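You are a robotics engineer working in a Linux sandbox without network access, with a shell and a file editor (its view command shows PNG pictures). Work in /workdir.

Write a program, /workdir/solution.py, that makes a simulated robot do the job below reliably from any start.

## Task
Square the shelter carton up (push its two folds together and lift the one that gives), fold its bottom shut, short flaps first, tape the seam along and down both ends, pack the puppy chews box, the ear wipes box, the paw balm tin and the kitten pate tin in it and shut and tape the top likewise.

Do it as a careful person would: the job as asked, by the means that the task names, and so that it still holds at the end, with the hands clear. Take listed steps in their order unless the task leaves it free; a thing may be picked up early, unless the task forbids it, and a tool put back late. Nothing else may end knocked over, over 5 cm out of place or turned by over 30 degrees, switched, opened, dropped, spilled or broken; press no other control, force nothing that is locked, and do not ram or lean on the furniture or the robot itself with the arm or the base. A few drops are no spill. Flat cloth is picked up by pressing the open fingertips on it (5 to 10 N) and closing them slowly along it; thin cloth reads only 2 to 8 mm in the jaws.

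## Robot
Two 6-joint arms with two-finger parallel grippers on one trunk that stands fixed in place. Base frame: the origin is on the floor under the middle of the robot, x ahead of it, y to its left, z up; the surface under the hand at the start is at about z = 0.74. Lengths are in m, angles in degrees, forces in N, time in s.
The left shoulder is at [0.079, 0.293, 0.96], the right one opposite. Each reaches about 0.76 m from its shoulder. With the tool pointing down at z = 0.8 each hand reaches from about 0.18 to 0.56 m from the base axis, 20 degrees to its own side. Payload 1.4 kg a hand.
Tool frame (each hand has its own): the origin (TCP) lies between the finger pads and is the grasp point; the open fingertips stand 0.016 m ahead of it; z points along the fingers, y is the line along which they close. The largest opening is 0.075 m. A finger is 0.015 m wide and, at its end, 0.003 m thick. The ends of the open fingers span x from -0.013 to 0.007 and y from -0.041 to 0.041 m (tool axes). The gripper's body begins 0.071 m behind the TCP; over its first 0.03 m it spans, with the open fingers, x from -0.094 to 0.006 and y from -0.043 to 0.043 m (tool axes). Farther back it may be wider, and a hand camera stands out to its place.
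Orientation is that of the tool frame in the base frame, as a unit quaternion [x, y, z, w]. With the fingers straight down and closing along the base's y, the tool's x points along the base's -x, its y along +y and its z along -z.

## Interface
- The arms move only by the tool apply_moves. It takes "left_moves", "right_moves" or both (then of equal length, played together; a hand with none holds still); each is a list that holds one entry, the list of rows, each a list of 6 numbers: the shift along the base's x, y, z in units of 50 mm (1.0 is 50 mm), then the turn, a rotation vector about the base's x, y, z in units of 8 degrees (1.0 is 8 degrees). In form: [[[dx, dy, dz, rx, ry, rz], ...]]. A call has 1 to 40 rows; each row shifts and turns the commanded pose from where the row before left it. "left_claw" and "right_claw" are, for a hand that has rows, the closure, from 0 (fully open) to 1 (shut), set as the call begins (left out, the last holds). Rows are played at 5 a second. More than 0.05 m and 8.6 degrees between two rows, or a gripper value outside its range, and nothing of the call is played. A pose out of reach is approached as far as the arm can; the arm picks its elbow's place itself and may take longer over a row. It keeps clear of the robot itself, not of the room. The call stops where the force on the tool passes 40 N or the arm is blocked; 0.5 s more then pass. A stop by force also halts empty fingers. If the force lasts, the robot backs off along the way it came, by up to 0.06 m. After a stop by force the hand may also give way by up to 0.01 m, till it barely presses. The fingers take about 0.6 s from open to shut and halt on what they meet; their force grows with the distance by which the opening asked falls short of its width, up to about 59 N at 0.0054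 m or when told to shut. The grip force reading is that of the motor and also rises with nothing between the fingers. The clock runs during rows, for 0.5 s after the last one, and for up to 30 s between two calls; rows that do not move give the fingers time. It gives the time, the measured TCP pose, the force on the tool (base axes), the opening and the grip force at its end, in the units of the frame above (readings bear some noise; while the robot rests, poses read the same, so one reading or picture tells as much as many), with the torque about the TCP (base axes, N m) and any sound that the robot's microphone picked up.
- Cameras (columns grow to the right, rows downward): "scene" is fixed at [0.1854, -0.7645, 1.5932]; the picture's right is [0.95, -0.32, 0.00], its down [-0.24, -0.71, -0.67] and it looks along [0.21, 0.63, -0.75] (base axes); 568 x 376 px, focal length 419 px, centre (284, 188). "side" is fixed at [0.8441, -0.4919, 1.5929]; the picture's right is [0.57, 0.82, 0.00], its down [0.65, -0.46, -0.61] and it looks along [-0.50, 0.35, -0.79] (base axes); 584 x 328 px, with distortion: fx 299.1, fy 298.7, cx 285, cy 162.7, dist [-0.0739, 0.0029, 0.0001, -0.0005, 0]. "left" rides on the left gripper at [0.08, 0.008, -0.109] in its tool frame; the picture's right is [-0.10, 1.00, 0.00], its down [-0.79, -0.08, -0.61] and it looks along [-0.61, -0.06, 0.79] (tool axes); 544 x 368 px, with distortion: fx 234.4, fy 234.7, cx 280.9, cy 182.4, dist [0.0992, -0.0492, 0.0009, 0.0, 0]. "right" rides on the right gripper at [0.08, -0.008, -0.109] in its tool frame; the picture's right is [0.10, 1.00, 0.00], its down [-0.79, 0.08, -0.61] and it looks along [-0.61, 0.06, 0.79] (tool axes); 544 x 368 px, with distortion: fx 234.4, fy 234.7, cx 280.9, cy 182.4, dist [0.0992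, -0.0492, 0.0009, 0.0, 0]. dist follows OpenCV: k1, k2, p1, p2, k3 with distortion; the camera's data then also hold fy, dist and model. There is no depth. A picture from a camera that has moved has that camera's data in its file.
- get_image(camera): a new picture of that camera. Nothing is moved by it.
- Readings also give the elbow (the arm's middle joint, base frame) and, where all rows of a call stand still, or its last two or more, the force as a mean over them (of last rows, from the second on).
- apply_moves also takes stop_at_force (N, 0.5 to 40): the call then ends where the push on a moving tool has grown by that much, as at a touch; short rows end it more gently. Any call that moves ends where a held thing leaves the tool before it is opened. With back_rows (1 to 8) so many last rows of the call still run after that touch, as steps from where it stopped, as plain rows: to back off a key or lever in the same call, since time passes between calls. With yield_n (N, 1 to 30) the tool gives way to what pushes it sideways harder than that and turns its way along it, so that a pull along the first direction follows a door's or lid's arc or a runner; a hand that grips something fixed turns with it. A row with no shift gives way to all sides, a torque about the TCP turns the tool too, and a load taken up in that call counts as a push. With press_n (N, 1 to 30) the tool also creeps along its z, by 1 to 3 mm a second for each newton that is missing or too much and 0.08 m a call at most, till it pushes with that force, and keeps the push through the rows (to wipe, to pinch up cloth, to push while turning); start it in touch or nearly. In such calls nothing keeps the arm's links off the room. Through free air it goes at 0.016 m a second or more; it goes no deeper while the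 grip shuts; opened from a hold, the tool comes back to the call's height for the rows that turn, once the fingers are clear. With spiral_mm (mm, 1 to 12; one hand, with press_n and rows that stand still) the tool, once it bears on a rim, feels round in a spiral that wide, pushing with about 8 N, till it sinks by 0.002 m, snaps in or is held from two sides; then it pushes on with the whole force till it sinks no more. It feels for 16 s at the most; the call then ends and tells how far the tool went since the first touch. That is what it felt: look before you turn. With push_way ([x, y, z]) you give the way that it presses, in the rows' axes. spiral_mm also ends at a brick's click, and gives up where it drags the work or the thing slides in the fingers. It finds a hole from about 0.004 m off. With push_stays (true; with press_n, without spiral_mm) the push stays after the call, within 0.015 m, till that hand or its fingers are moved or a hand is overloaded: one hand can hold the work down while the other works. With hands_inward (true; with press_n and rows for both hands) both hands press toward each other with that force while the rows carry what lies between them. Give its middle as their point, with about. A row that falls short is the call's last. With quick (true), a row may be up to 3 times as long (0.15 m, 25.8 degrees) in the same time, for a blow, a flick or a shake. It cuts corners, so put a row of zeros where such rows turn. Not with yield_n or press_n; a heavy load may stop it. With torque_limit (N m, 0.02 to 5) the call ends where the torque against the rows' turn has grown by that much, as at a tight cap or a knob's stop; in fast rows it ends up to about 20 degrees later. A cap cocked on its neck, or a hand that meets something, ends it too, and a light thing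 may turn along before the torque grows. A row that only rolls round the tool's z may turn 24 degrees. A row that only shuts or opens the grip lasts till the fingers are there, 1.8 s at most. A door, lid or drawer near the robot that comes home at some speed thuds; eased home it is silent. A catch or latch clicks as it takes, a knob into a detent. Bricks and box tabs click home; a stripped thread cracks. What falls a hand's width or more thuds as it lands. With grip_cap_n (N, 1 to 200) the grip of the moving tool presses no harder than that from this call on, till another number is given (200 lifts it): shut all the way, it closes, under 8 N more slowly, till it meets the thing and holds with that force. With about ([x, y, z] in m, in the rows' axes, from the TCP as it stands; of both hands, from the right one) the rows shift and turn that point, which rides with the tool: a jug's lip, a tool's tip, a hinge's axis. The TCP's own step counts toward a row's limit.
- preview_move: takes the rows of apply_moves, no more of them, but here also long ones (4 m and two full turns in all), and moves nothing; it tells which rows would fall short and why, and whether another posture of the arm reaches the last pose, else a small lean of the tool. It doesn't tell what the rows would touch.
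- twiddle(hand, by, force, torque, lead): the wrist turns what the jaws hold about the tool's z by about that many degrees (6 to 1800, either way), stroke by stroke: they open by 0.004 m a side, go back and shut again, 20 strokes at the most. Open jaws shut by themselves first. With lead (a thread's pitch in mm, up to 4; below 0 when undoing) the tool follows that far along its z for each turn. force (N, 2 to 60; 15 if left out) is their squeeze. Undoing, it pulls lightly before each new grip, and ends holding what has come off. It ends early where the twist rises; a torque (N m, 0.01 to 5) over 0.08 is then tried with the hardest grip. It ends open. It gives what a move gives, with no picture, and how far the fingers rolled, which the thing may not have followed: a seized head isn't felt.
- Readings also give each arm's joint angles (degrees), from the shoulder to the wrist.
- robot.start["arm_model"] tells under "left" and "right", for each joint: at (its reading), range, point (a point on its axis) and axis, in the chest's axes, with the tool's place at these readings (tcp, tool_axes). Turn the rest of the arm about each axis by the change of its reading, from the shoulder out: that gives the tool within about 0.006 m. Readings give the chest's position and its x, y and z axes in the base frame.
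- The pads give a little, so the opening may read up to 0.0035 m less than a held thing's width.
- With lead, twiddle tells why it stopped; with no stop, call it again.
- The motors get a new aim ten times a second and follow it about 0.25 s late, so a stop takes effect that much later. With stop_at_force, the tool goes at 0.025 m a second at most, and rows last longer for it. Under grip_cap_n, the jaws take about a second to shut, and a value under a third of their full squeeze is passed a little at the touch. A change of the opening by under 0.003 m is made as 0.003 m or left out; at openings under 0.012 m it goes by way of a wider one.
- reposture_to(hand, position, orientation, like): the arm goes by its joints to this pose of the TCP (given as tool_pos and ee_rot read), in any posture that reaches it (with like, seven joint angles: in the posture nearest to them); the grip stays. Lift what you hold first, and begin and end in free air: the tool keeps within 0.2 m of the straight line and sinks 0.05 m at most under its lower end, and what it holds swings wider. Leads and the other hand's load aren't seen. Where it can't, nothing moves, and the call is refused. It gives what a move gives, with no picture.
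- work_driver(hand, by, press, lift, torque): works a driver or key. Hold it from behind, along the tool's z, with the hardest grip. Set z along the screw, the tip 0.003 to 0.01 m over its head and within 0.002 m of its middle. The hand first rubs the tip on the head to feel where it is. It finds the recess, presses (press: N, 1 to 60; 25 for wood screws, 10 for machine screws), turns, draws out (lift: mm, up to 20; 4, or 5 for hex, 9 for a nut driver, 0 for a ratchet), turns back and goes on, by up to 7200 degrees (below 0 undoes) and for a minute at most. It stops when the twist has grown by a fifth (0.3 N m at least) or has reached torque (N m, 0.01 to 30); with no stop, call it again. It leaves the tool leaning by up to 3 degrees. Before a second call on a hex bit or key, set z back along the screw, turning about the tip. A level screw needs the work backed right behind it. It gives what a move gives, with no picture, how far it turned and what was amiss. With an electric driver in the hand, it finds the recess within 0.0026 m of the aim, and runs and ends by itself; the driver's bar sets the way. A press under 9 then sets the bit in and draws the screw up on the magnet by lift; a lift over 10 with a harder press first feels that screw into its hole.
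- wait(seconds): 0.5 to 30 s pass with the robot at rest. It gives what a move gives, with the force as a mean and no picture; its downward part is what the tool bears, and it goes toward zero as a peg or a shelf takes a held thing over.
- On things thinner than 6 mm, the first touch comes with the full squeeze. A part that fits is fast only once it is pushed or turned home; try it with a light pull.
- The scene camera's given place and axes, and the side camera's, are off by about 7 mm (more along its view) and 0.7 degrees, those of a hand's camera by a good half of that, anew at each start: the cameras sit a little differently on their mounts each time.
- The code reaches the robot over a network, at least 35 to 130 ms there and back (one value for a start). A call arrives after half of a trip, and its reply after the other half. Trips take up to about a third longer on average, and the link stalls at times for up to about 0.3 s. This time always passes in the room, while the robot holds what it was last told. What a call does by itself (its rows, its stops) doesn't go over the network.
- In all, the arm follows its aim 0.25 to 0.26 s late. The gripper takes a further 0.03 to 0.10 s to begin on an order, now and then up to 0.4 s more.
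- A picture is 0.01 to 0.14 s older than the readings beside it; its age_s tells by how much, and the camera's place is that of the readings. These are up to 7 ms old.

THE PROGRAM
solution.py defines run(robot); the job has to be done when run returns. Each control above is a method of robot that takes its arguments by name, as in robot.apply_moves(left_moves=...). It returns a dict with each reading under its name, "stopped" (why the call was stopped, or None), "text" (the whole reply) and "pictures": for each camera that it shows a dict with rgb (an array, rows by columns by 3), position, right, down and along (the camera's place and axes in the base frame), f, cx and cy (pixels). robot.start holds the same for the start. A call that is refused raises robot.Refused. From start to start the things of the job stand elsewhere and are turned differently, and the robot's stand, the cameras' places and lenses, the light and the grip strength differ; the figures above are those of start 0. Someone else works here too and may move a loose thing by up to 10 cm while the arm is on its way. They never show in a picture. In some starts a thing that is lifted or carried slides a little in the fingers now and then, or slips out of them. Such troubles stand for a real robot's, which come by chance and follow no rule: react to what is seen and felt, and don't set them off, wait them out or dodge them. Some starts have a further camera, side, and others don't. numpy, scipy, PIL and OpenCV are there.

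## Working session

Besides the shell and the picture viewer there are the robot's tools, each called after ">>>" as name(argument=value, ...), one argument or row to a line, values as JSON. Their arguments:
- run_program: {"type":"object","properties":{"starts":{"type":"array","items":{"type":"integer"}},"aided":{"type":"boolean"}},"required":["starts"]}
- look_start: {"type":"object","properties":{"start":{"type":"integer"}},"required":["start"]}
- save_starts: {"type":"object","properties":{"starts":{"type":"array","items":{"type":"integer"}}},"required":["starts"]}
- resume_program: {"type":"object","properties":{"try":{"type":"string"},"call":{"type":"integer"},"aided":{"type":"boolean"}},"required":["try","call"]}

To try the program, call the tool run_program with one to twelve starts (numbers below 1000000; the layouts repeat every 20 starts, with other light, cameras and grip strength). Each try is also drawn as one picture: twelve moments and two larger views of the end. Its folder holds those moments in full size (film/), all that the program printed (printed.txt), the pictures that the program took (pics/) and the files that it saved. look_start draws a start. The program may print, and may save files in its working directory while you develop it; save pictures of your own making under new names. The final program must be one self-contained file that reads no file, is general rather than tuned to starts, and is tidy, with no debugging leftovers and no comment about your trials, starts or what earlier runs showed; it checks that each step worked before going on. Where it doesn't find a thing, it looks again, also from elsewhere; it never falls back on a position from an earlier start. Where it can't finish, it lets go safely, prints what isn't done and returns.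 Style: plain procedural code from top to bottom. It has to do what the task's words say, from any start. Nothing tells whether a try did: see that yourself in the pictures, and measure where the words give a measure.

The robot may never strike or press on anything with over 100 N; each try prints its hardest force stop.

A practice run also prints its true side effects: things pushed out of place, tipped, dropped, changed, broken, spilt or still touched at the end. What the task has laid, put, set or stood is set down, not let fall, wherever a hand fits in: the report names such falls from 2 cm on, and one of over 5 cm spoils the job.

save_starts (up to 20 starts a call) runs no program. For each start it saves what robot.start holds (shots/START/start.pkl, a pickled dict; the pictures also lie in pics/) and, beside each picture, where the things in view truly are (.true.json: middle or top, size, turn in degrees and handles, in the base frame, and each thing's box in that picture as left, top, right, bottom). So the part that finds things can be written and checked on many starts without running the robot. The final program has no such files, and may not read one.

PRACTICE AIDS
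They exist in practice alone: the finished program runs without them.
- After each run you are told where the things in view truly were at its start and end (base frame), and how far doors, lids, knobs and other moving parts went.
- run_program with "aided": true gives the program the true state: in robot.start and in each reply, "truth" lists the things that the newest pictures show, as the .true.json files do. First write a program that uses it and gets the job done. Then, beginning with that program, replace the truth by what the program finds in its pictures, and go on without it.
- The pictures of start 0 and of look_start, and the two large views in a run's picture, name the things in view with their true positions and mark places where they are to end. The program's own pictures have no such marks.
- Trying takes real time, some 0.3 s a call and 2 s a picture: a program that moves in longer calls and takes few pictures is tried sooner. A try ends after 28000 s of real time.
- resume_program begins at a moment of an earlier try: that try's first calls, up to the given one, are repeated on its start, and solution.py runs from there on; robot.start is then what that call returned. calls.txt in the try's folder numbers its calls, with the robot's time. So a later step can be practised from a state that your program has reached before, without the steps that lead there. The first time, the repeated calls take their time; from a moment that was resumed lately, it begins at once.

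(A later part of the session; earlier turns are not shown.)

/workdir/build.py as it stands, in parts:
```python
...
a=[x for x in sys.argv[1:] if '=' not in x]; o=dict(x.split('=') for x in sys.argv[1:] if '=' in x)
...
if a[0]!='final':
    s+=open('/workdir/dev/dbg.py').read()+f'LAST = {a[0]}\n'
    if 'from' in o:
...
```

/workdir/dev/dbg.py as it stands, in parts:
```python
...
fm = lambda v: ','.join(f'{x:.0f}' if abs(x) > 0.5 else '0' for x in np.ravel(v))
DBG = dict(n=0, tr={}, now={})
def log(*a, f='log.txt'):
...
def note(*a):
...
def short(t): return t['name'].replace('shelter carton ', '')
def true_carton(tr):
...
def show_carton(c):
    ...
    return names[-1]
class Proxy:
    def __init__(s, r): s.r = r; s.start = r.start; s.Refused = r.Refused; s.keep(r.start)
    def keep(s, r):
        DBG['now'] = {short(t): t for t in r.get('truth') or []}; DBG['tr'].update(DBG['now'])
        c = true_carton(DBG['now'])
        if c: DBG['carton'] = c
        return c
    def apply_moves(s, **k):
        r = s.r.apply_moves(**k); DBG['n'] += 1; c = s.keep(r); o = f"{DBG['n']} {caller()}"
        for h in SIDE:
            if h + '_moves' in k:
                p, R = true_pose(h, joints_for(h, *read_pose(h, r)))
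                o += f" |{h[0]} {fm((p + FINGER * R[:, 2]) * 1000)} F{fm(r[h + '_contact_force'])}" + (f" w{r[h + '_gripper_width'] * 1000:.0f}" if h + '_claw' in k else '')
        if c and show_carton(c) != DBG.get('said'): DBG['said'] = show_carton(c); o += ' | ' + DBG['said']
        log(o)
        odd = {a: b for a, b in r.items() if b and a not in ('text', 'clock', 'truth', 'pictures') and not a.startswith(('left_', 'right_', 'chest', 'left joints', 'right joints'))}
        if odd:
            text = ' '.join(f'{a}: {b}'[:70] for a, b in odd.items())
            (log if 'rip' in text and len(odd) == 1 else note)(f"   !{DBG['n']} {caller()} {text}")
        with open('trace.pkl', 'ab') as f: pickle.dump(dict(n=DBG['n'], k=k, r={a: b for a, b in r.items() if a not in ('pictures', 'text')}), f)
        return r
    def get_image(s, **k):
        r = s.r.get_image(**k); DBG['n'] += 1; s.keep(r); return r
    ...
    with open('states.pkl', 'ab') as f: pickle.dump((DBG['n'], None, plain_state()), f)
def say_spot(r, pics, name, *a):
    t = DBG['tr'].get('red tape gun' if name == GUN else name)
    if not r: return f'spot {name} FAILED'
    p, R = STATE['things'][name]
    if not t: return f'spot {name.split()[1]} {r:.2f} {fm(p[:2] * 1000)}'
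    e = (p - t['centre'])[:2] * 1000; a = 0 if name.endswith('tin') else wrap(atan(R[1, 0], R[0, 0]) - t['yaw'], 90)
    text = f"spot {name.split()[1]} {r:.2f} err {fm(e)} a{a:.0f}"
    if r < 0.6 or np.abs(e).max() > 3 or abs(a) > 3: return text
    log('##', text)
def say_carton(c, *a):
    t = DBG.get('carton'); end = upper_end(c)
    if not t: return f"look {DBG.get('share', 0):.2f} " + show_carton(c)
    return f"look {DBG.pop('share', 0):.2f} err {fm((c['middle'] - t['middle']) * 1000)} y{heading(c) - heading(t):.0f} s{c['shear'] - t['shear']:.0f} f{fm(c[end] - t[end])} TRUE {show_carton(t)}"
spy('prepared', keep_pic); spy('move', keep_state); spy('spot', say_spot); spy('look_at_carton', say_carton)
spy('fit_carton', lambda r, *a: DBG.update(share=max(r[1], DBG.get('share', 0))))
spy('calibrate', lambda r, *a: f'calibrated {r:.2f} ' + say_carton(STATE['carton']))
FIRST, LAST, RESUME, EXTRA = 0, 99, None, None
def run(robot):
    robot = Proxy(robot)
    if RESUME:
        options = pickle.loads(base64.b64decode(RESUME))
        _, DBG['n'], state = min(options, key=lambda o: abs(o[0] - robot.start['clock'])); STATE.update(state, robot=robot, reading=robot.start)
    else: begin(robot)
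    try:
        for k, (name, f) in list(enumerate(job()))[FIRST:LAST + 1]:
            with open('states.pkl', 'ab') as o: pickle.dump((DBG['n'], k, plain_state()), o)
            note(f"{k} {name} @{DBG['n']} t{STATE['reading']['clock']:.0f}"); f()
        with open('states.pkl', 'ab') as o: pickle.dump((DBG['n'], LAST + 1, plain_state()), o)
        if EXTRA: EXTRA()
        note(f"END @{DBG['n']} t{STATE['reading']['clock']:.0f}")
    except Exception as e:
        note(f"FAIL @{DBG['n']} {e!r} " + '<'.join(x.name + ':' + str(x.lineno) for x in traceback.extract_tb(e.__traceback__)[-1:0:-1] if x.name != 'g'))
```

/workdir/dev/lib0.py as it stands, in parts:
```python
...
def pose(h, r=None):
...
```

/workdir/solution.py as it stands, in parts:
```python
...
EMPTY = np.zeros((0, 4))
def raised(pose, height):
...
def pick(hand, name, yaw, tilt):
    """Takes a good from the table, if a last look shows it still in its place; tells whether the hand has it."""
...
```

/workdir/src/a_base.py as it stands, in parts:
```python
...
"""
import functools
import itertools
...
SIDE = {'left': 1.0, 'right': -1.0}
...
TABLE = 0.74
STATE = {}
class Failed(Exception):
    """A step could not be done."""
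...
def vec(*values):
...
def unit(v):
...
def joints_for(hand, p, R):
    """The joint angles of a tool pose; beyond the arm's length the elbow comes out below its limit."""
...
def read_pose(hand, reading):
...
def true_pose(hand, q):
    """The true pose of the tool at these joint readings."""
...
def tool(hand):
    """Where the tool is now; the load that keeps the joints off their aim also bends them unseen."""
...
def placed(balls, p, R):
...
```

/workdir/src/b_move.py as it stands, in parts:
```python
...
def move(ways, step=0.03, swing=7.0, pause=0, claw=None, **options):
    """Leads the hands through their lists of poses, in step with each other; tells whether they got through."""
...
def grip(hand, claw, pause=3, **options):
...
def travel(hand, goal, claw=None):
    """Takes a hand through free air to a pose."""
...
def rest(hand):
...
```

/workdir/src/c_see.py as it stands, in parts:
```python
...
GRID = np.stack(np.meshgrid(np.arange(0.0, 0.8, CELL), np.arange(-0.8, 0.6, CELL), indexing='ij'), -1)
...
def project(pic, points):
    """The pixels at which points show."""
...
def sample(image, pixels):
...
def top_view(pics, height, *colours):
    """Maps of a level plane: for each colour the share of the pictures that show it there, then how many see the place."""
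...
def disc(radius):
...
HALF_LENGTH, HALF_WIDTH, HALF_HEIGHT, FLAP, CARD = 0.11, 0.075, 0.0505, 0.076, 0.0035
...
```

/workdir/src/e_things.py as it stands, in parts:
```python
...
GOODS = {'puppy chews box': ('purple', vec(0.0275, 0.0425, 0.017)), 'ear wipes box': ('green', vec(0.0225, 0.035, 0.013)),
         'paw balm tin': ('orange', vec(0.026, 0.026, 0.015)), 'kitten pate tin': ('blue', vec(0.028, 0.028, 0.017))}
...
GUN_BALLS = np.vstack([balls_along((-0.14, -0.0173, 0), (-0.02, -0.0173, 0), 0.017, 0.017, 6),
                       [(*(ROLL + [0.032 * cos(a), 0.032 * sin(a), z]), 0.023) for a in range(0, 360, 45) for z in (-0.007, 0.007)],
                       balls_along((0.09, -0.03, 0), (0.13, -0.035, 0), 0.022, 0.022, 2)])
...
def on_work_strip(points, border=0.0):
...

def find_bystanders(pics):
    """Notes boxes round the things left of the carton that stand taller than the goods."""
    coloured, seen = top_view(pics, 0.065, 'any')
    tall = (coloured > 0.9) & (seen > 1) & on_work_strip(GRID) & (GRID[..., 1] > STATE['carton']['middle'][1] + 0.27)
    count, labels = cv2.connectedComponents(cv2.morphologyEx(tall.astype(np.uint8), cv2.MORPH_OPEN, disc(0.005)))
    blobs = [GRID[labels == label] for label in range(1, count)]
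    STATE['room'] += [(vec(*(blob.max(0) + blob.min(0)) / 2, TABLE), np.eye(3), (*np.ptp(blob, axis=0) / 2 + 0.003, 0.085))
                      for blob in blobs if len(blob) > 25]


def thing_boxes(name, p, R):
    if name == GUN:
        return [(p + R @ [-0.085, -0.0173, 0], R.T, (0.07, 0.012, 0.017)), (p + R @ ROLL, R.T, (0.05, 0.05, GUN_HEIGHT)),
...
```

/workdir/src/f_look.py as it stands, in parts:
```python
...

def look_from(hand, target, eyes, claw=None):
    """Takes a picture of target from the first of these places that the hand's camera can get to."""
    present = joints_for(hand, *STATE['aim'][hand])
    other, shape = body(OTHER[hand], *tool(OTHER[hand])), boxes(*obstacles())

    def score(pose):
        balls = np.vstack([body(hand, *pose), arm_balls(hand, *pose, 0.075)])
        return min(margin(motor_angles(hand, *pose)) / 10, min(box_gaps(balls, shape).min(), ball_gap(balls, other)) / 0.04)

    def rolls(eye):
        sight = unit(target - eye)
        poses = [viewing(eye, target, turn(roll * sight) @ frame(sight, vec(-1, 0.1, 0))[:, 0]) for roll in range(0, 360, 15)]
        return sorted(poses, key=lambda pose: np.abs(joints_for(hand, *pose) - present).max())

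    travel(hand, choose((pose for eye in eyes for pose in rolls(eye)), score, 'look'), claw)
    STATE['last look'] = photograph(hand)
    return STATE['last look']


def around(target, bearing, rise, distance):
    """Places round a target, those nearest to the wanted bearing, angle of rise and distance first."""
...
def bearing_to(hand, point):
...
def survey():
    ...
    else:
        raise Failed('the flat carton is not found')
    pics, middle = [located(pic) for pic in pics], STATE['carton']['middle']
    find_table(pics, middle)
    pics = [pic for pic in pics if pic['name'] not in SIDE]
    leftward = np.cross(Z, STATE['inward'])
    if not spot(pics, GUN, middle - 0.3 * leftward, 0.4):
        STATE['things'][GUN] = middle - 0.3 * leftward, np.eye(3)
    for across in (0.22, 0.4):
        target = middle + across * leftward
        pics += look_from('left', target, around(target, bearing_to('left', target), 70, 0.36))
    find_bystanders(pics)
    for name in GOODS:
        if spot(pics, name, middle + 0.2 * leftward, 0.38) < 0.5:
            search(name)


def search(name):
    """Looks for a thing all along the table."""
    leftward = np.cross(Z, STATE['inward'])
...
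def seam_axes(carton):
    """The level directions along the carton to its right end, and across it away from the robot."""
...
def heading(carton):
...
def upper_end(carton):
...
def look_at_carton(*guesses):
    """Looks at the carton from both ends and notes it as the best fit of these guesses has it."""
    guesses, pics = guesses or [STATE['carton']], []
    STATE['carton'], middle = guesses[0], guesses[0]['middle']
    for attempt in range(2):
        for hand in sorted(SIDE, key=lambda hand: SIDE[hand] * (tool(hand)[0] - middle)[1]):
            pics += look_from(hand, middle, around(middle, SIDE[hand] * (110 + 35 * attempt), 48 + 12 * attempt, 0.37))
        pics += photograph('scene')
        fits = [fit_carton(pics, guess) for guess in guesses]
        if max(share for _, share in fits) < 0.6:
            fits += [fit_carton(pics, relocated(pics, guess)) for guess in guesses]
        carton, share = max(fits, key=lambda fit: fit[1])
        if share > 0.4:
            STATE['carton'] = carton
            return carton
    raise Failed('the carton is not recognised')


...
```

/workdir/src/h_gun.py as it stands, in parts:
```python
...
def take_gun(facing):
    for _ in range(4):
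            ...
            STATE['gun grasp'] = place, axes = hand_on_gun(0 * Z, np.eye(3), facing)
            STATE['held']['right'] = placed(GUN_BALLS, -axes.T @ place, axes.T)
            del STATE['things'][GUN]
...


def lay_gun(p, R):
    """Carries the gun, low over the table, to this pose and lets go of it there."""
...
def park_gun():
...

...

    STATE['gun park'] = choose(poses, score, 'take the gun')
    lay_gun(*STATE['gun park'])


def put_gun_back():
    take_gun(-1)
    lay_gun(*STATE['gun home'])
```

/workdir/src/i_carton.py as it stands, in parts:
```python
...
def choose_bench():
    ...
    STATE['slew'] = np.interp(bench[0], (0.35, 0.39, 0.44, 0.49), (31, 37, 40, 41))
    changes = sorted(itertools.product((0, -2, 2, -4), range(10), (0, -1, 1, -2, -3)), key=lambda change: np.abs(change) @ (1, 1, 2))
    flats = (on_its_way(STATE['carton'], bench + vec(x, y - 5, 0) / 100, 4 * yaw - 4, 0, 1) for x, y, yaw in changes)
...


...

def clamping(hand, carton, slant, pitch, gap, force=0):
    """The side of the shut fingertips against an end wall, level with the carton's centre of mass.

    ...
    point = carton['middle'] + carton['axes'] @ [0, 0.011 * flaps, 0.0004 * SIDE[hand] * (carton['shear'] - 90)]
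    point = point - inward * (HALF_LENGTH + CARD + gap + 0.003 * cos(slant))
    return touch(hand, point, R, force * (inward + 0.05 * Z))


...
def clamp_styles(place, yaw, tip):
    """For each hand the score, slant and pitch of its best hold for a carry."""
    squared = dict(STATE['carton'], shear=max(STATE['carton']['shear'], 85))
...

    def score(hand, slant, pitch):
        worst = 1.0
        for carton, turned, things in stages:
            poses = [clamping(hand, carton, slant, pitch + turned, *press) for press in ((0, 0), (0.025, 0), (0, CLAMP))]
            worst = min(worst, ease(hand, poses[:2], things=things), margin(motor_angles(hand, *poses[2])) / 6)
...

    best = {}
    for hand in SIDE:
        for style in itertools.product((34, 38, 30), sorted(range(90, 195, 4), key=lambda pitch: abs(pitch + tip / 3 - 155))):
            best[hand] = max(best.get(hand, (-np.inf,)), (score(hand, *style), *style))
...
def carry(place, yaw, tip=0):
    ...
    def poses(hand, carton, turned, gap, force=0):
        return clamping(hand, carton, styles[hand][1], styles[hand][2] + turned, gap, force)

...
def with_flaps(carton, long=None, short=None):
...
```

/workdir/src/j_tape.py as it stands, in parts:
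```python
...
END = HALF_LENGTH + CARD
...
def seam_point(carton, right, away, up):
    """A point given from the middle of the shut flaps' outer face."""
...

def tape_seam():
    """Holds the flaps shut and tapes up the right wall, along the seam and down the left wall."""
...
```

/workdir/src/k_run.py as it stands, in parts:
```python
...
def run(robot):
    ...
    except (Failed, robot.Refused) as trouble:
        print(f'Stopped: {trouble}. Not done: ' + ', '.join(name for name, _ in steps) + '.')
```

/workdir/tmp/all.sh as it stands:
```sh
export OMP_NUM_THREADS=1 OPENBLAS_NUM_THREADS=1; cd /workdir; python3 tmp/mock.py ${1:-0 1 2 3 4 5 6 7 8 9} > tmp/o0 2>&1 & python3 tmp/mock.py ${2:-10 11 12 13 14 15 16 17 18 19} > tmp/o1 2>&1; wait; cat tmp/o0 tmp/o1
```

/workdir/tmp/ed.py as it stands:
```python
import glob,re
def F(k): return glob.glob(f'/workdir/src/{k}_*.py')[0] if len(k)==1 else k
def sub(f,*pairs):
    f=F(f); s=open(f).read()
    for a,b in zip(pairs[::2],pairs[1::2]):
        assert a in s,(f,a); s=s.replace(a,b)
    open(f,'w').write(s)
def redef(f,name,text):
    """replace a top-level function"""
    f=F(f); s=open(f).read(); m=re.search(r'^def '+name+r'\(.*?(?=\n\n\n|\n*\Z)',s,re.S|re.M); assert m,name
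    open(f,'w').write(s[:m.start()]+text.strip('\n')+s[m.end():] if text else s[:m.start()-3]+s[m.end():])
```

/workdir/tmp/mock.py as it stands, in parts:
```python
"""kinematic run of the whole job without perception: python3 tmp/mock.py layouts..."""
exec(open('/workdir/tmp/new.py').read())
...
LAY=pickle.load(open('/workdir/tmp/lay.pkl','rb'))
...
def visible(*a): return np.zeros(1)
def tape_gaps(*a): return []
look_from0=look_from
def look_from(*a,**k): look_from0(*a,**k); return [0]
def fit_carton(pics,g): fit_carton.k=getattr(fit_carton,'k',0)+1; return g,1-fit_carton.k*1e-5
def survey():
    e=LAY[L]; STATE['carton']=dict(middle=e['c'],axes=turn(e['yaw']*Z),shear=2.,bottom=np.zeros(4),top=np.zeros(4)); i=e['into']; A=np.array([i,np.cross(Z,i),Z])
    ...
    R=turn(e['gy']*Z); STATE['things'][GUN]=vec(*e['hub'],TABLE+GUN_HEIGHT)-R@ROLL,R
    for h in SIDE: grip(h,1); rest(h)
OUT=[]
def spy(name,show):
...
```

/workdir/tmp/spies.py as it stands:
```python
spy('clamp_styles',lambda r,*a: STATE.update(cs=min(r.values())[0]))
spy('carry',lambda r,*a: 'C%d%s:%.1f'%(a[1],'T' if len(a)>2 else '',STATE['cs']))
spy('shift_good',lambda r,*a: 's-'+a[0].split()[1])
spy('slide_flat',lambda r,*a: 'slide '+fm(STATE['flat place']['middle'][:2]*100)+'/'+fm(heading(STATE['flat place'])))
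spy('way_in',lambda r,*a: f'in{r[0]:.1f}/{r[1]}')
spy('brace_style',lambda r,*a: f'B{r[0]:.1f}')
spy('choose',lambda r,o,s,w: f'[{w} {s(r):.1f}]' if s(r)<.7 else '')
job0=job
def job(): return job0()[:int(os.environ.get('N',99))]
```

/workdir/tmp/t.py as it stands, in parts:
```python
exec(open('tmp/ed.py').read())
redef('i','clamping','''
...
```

View /tmp/m.png

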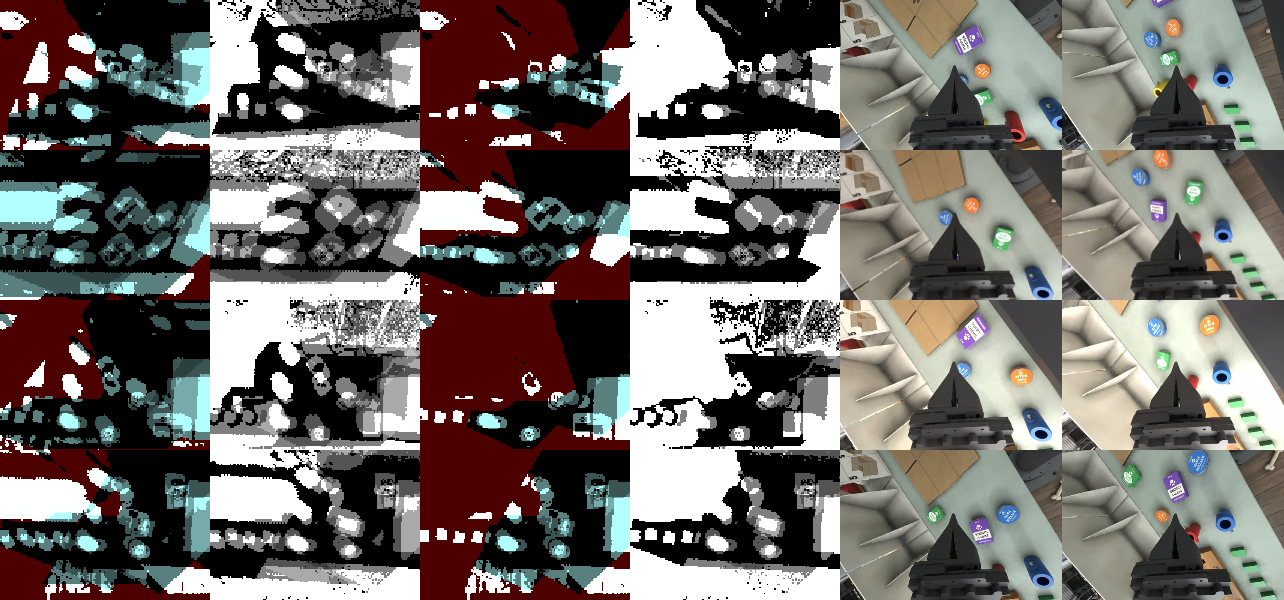

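```bash
cd /workdir && cat > /tmp/e.py <<'EOF'
exec(open('tmp/ed.py').read())
redef('e','find_bystanders','''
def find_bystanders(pics):
    """Notes boxes round the tall things that stand left of the carton and are not among the goods."""
    coloured = top_view(pics, 0.06, 'any')[0]
    tall = (cv2.morphologyEx(coloured, cv2.MORPH_CLOSE, disc(0.01)) > 0.9) & on_work_strip(GRID)
    tall &= GRID[..., 1] > STATE['carton']['middle'][1] + 0.3
    for place, _ in STATE['things'].values():
        tall &= np.linalg.norm(GRID - place[:2], axis=2) > 0.055
    count, labels = cv2.connectedComponents(cv2.morphologyEx(tall.astype(np.uint8), cv2.MORPH_OPEN, disc(0.01)))
    STATE['room'] += [(vec(*(blob.max(0) + blob.min(0)) / 2, TABLE), np.eye(3), (*np.ptp(blob, axis=0) / 2 + 0.003, 0.085))
                      for blob in (GRID[labels == label] for label in range(1, count))]
''')
sub('f','''def look_from(hand, target, eyes, claw=None):
    """Takes a picture of target from the first of these places that the hand's camera can get to."""
    present = joints_for(hand, *STATE['aim'][hand])
''','''def look_from(hand, target, eyes, claw=None, up=None):
    """Takes a picture of target from the first of these places that the hand's camera can get to.

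    The gripper hides the picture's lower part; up is the side that should stay in view."""
    present = joints_for(hand, *STATE['aim'][hand])
''',"key=lambda pose: np.abs(joints_for(hand, *pose) - present).max())","key=lambda pose: np.abs(joints_for(hand, *pose) - present).max() if up is None else -pose[1][:, 0] @ up)",
'''    for across in (0.22, 0.4):
        target = middle + across * leftward
        pics += look_from('left', target, around(target, bearing_to('left', target), 70, 0.36))
    find_bystanders(pics)
''','''    for across, up in ((0.45, -leftward), (0.45, leftward), (0.25, leftward)):
        target = middle + across * leftward
        pics += look_from('left', target, around(target, bearing_to('left', target), 70, 0.36), claw=0, up=up)
''','''            search(name)


def search''','''            search(name)
    find_bystanders(pics)


def search''')
# higher hold for a low carton that is only turned
sub('i','def clamping(hand, carton, slant, pitch, gap, force=0):','def clamping(hand, carton, rise, slant, pitch, gap, force=0):',
"    point = point - inward * (HALF_LENGTH","    point = point + rise * Z - inward * (HALF_LENGTH",
"against an end wall, level with the carton's centre of mass.","against an end wall, level with the carton's centre of mass or higher by rise.",
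"def score(hand, slant, pitch):","def score(hand, rise, slant, pitch):","clamping(hand, carton, slant, pitch + turned, *press)","clamping(hand, carton, rise, slant, pitch + turned, *press)",
"the score, slant and pitch","the score, rise, slant and pitch",
"    best = {}\n","    best, rises = {}, [0 if tip else max(0, TABLE + 0.085 - squared['middle'][2])]\n",
"itertools.product((34, 38, 30), sorted(range(90, 195, 4)","itertools.product(rises, (34, 38, 30, 25), sorted(range(90, 195, 4)",
"clamping(hand, carton, styles[hand][1], styles[hand][2] + turned, gap, force)","clamping(hand, carton, *styles[hand][1:3], styles[hand][3] + turned, gap, force)",
"itertools.product((0, -2, 2, -4), range(10), (0, -1, 1, -2, -3))","itertools.product((0, -2, 2, -4, -6), range(12), (0, -1, 1, -2, -3, -4, -5))")
sub('tmp/mock.py',"    for h in SIDE: grip(h,1); rest(h)","    STATE['room']+=[(vec(*c[:2],TABLE),np.eye(3),(.026,.033,.085)) for c in TUBES(L)]\n    for h in SIDE: grip(h,1); rest(h)",
"def survey():","""def TUBES(l):
    c={tuple(t['centre']) for f in glob.glob(f'/workdir/shots/{l}/pics/*.true.json') for t in json.load(open(f))['things'] if t['name']=='treat tube'}
    if not c: return []
    c=vec(*min(c)); i=LAY[l]['into']; return [c+k*.11*i-.012*(k>1)*np.cross(Z,i) for k in range(3)]
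def survey():""")
EOF
python3 /tmp/e.py; time sh tmp/all.sh "1 2 4 6 7 10 11" "5 9 12 14 15 16"
```

```text
1 165s 72c 16p cpu6 s-wipes s-balm s-pate slide 39,-11/-20 C-3:0.8 FAIL 5 stand the carton bottom up: no posture to carry the carton @carry:208<tip_over:232
2 782s 277c 72p cpu20 s-chews slide 38,-22/0 C4T:0.7 C36:1.0 B1.1 C-3:1.0 C4T:1.0 C-3T:0.9 in0.5/18 s-chews in0.5/18 in0.6/-18 in0.7/-12 in0.5/-18 s-pate in0.5/-18 C36:1.0 B1.1
4 780s 279c 70p cpu17 s-chews s-pate slide 41,-22/-4 C4T:1.0 C38:1.0 B1.1 C-3T:0.6 C4T:1.0 in0.8/24 s-chews in0.8/24 in0.7/-18 s-wipes in0.7/-18 in0.6/-12 in0.7/-18 C38:1.0 B1.2
6 844s 303c 77p cpu25 s-chews s-pate slide 35,-12/0 C-3:1.0 C-3T:1.0 C31:1.0 B1.1 C-3:1.0 C-3T:1.0 C-3T:0.6 in0.5/18 s-chews in0.5/18 in0.5/-6 s-wipes in0.5/-6 in0.7/-12 s-balm in0.7/-12 in0.5/-18 C31:0.9 B1.0
7 159s 63c 15p cpu4 s-chews s-pate slide 49,-16/0 C-3T:1.0 FAIL 6 fold the short bottom flaps: no posture to fold the short flaps @choose:110<push_short_flaps:276<fold_short_flaps:312
10 796s 280c 70p cpu19 s-chews s-pate slide 41,-16/-4 C4T:1.0 C38:1.0 B1.1 C-10T:0.6 C4T:1.0 in0.8/24 in0.7/-18 s-wipes in0.7/-18 in0.6/-12 s-balm in0.6/-12 in0.7/-18 C38:1.0 B1.2
11 814s 294c 72p cpu22 s-chews s-pate slide 41,-17/-4 C4T:1.0 C38:1.0 B1.1 C-3T:0.6 C4T:1.0 in0.8/24 s-chews in0.8/24 in0.7/-18 s-wipes in0.7/-18 in0.6/-12 s-balm in0.6/-12 in0.7/-18 s-pate in0.7/-18 C38:1.0 B1.2
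5 807s 278c 70p cpu24 slide 41,-22/-4 C-3T:1.0 C38:1.0 B1.1 C-3T:0.6 C-3T:1.0 in0.7/24 s-chews in0.7/24 in0.6/-18 s-wipes in0.6/-18 in0.7/-12 s-balm in0.7/-12 in0.6/-18 s-pate in0.6/-18 C38:1.0 B1.2
9 798s 277c 70p cpu20 slide 44,-17/-4 C4T:1.0 C39:1.0 B1.1 C4T:1.0 C4T:1.0 in0.8/24 s-chews in0.8/24 in0.7/-18 s-wipes in0.7/-18 in0.6/-12 s-balm in0.6/-12 in0.7/-18 s-pate in0.7/-18 C39:1.0 B1.1
12 819s 278c 70p cpu21 s-chews slide 44,-20/-4 C4T:1.0 [fold the short flaps 0.7] C40:1.0 B1.1 C4T:1.0 C4T:1.0 in0.8/24 in0.7/-18 s-wipes in0.7/-18 in0.6/-12 s-balm in0.6/-12 in0.7/-18 s-pate in0.7/-18 C40:1.0 B1.1
14 773s 269c 69p cpu19 slide 39,-22/-4 C4T:1.0 C38:1.0 B1.1 C-10T:0.6 C4T:1.0 in0.8/24 s-chews in0.8/24 in0.7/-18 s-wipes in0.7/-18 in0.6/-12 in0.7/-18 s-pate in0.7/-18 C38:1.0 B1.2
15 816s 288c 71p cpu22 s-balm s-pate slide 41,-15/-4 C4T:1.0 C38:1.0 B1.1 C-3T:0.6 C4T:1.0 in0.8/24 s-chews in0.8/24 in0.7/-18 s-wipes in0.7/-18 in0.6/-12 s-balm in0.6/-12 in0.7/-18 C38:1.0 B1.2
16 809s 278c 70p cpu22 slide 41,-19/-4 C4T:1.0 C38:1.0 B1.1 C-3T:0.6 C4T:1.0 in0.8/24 s-chews in0.8/24 in0.7/-18 s-wipes in0.7/-18 in0.6/-12 s-balm in0.6/-12 in0.7/-18 s-pate in0.7/-18 C38:1.0 B1.2
real	2m7.456s
user	3m58.658s
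sys	0m0.346s
```

```bash
cd /workdir && cat > /tmp/e.py <<'EOF'
exec(open('tmp/ed.py').read())
sub('f',"around(middle, SIDE[hand] * (110 + 35 * attempt), 48 + 12 * attempt, 0.37))","around(middle, SIDE[hand] * (110 + 35 * attempt) + slew, 48 + 12 * attempt, 0.37))",
"    STATE['carton'], middle = guesses[0], guesses[0]['middle']\n","    STATE['carton'], middle, slew = guesses[0], guesses[0]['middle'], max(0, heading(guesses[0]))\n",
"        if share > 0.4:\n            STATE['carton'] = carton\n","        if share > 0.55 - 0.1 * attempt:\n            STATE['carton'], STATE['last look'] = carton, pics\n")
sub('j','def tape_seam():','def lay_tape():','''    lay_gun(*STATE['gun park'])
    look_at_carton()
''','''    lay_gun(*STATE['gun park'])


def bare_spots(carton):
    """How many points of the seam, and of the end walls below it, showed the colour of the card beside them at the last look."""
    along, count = seam_axes(carton)[0], 0
    spots = [(right, 0, Z) for right in np.linspace(-0.095, 0.095, 15)]
    spots += [(side * END, -down, side * along) for side in (1, -1) for down in (0.015, 0.025, 0.035, 0.045)]
    for right, up, normal in spots:
        points = np.array([seam_point(carton, right, away, up) for away in (-0.012, 0.012, -0.045, 0.045)])
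        contrasts = [abs(sample(pic['warm'], project(pic, points)).ravel() @ [0.5, 0.5, -0.5, -0.5]) for pic in STATE['last look']
                     if unit(pic['eye'][0] - points[0]) @ normal > 0.3 and visible(pic, points).all()]
        count += max(contrasts, default=1) < 0.12
    return count


def tape_seam():
    for _ in range(3):
        lay_tape()
        carton = look_at_carton(STATE['carton'], with_flaps(STATE['carton'], long=50.0))
        shut = carton[upper_end(carton)][:2].min() > 75
        if shut and bare_spots(carton) < 2:
            return
    if not shut:
        raise Failed('the tape does not hold the flaps')
    print(f'The tape holds the {upper_end(carton)} shut, but part of the seam still looks bare.')
''')
sub('tmp/mock.py',"def tape_gaps(*a): return []","def bare_spots(*a): return 0")
sub('k','''def run(robot):''','''def let_go(hand):
    """Puts back what a hand holds and takes it out of the way."""
    if len(STATE['held'][hand]):
        travel(hand, raised(STATE['taken at'], 0.06))
        move({hand: [STATE['taken at']]}, step=0.015)
        grip(hand, 0)
        STATE['held'][hand] = EMPTY
    move({hand: [raised(tool(hand), 0.04)]})
    rest(hand)


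def run(robot):''',"for name, _ in steps) + '.')","""for name, _ in steps) + '.')
        for hand in SIDE:
            with contextlib.suppress(Failed, robot.Refused):
                let_go(hand)""")
sub('a','import functools','import contextlib\nimport functools')
sub('h',"STATE['held']['right'] = placed(GUN_BALLS, -axes.T @ place, axes.T)","STATE['held']['right'], STATE['taken at'] = placed(GUN_BALLS, -axes.T @ place, axes.T), pose")
sub('dev/dbg.py',"        DBG['now'] = {short(t): t for t in r.get('truth') or []}; DBG['tr'].update(DBG['now'])\n        c = true_carton(DBG['now'])\n",
"""        DBG['now'] = {short(t): t for t in r.get('truth') or []}
        for n in (*GOODS, 'red tape gun'):
            if n in DBG['now'] and 'arms' in STATE and 'left_tool_pos' in r:
                q = np.array(DBG['now'][n]['centre']); hs = [h for h in SIDE if len(STATE['held'][h]) and (len(STATE['held'][h]) > 8) == ('gun' in n) and (DBG.get('name') == n or 'gun' in n)]
                if hs:
                    p, R = true_pose(hs[0], joints_for(hs[0], *read_pose(hs[0], r))); q = R.T @ (q - p)
                was = DBG.setdefault('rel', {}).get(n)
                if not was or was[0] != hs or DBG.get('picking'): DBG['rel'][n] = hs, q
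                elif np.linalg.norm(q - was[1]) > 0.011: note(f"   *{DBG['n']} {caller2()} {n.split()[-2]} {'slid' if hs else 'moved'} {fm((q - was[1]) * 1000)}"); DBG['rel'][n] = hs, q
        DBG['tr'].update(DBG['now']); c = true_carton(DBG['now']); o = DBG.get('carton')
        if c and o and caller2() in ('travel', 'pack', 'release', 'photograph', 'take_gun', 'lay_gun', 'pick') and (np.linalg.norm(c['middle'] - o['middle']) > 0.006 or abs(heading(c) - heading(o)) > 3): note(f"   *{DBG['n']} {caller2()} carton moved {fm((c['middle'] - o['middle']) * 1000)} y{heading(c) - heading(o):.0f}")
""","class Proxy:","def caller2(): return [f.name for f in traceback.extract_stack()[:-3] if f.name not in ('move', 'together', 'g', 'grip', 'roll', '<listcomp>')][-1]\npick0 = pick\ndef pick(name, *a):\n    DBG.update(name=name, picking=1); r = pick0(name, *a); DBG['picking'] = 0\n    (log if r else note)(f\"   {DBG['n']} pick {name.split()[1]} {a[0]} {fm(a[1:])} {r}\"); return r\nclass Proxy:",
"def say_spot(r, pics, name, *a):\n","def say_spot(r, pics, name, near, within):\n    if within == 0.14 and not r: return\n",
"if r < 0.6 or np.abs(e).max() > 3 or abs(a) > 3: return text","if r < 0.6 or np.abs(e).max() > 9 or abs(a) > 5: return text",
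"""    return f"look {DBG.pop('share', 0):.2f} err {fm((c['middle'] - t['middle']) * 1000)} y{heading(c) - heading(t):.0f} s{c['shear'] - t['shear']:.0f} f{fm(c[end] - t[end])} TRUE {show_carton(t)}"
""","""    sh = DBG.pop('share', 0); text = f"look {sh:.2f} err {fm((c['middle'] - t['middle']) * 1000)} y{heading(c) - heading(t):.0f} s{c['shear'] - t['shear']:.0f} f{fm(c[end] - t[end])} TRUE {show_carton(t)}"
    if not a and not sh: return text.split(' y')[0]
    if sh < 0.6 or np.abs(c['middle'] - t['middle']).max() > 0.008 or abs(heading(c) - heading(t)) > 3 or abs(c['shear'] - t['shear']) > 4: return text
    log('##', text)
""","spy('fit_carton'","spy('bare_spots', lambda r, *a: r and f'bare {r}'); spy('in_carton', lambda r, n: not r and 'not seen in carton')\nspy('fit_carton'",
"""note(f"{k} {name} @{DBG['n']} t{STATE['reading']['clock']:.0f}"); f()""","""log(f"## {k} {name} @{DBG['n']} t{STATE['reading']['clock']:.0f}"); print(f"[{k}@{DBG['n']}]", end='', file=open('sum.txt', 'a')); f()""",
"(log if 'rip' in text and len(odd) == 1 else note)","(log if list(odd) == ['heard'] and set(text[7:].split(', ')) <= {'rip', 'snap'} else note)")
EOF
python3 /tmp/e.py; sh tmp/all.sh "13" "17"; python3 build.py 20; cp -r src bak/src_04
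```

```text
13 760s 263c 68p cpu19 slide 39,-22/-4 C4T:1.0 C38:1.0 B1.1 C-10T:0.6 C4T:1.0 in0.8/24 in0.7/-18 s-wipes in0.7/-18 in0.6/-12 in0.7/-18 s-pate in0.7/-18 C38:1.0 B1.2
17 789s 278c 70p cpu23 slide 39,-22/-8 C4T:1.0 C38:1.0 B1.1 C4T:0.6 C4T:1.0 in0.8/24 s-chews in0.8/24 in0.7/-18 s-wipes in0.7/-18 in0.6/-12 s-balm in0.6/-12 in0.7/-18 s-pate in0.7/-18 C38:1.0 B1.2
```

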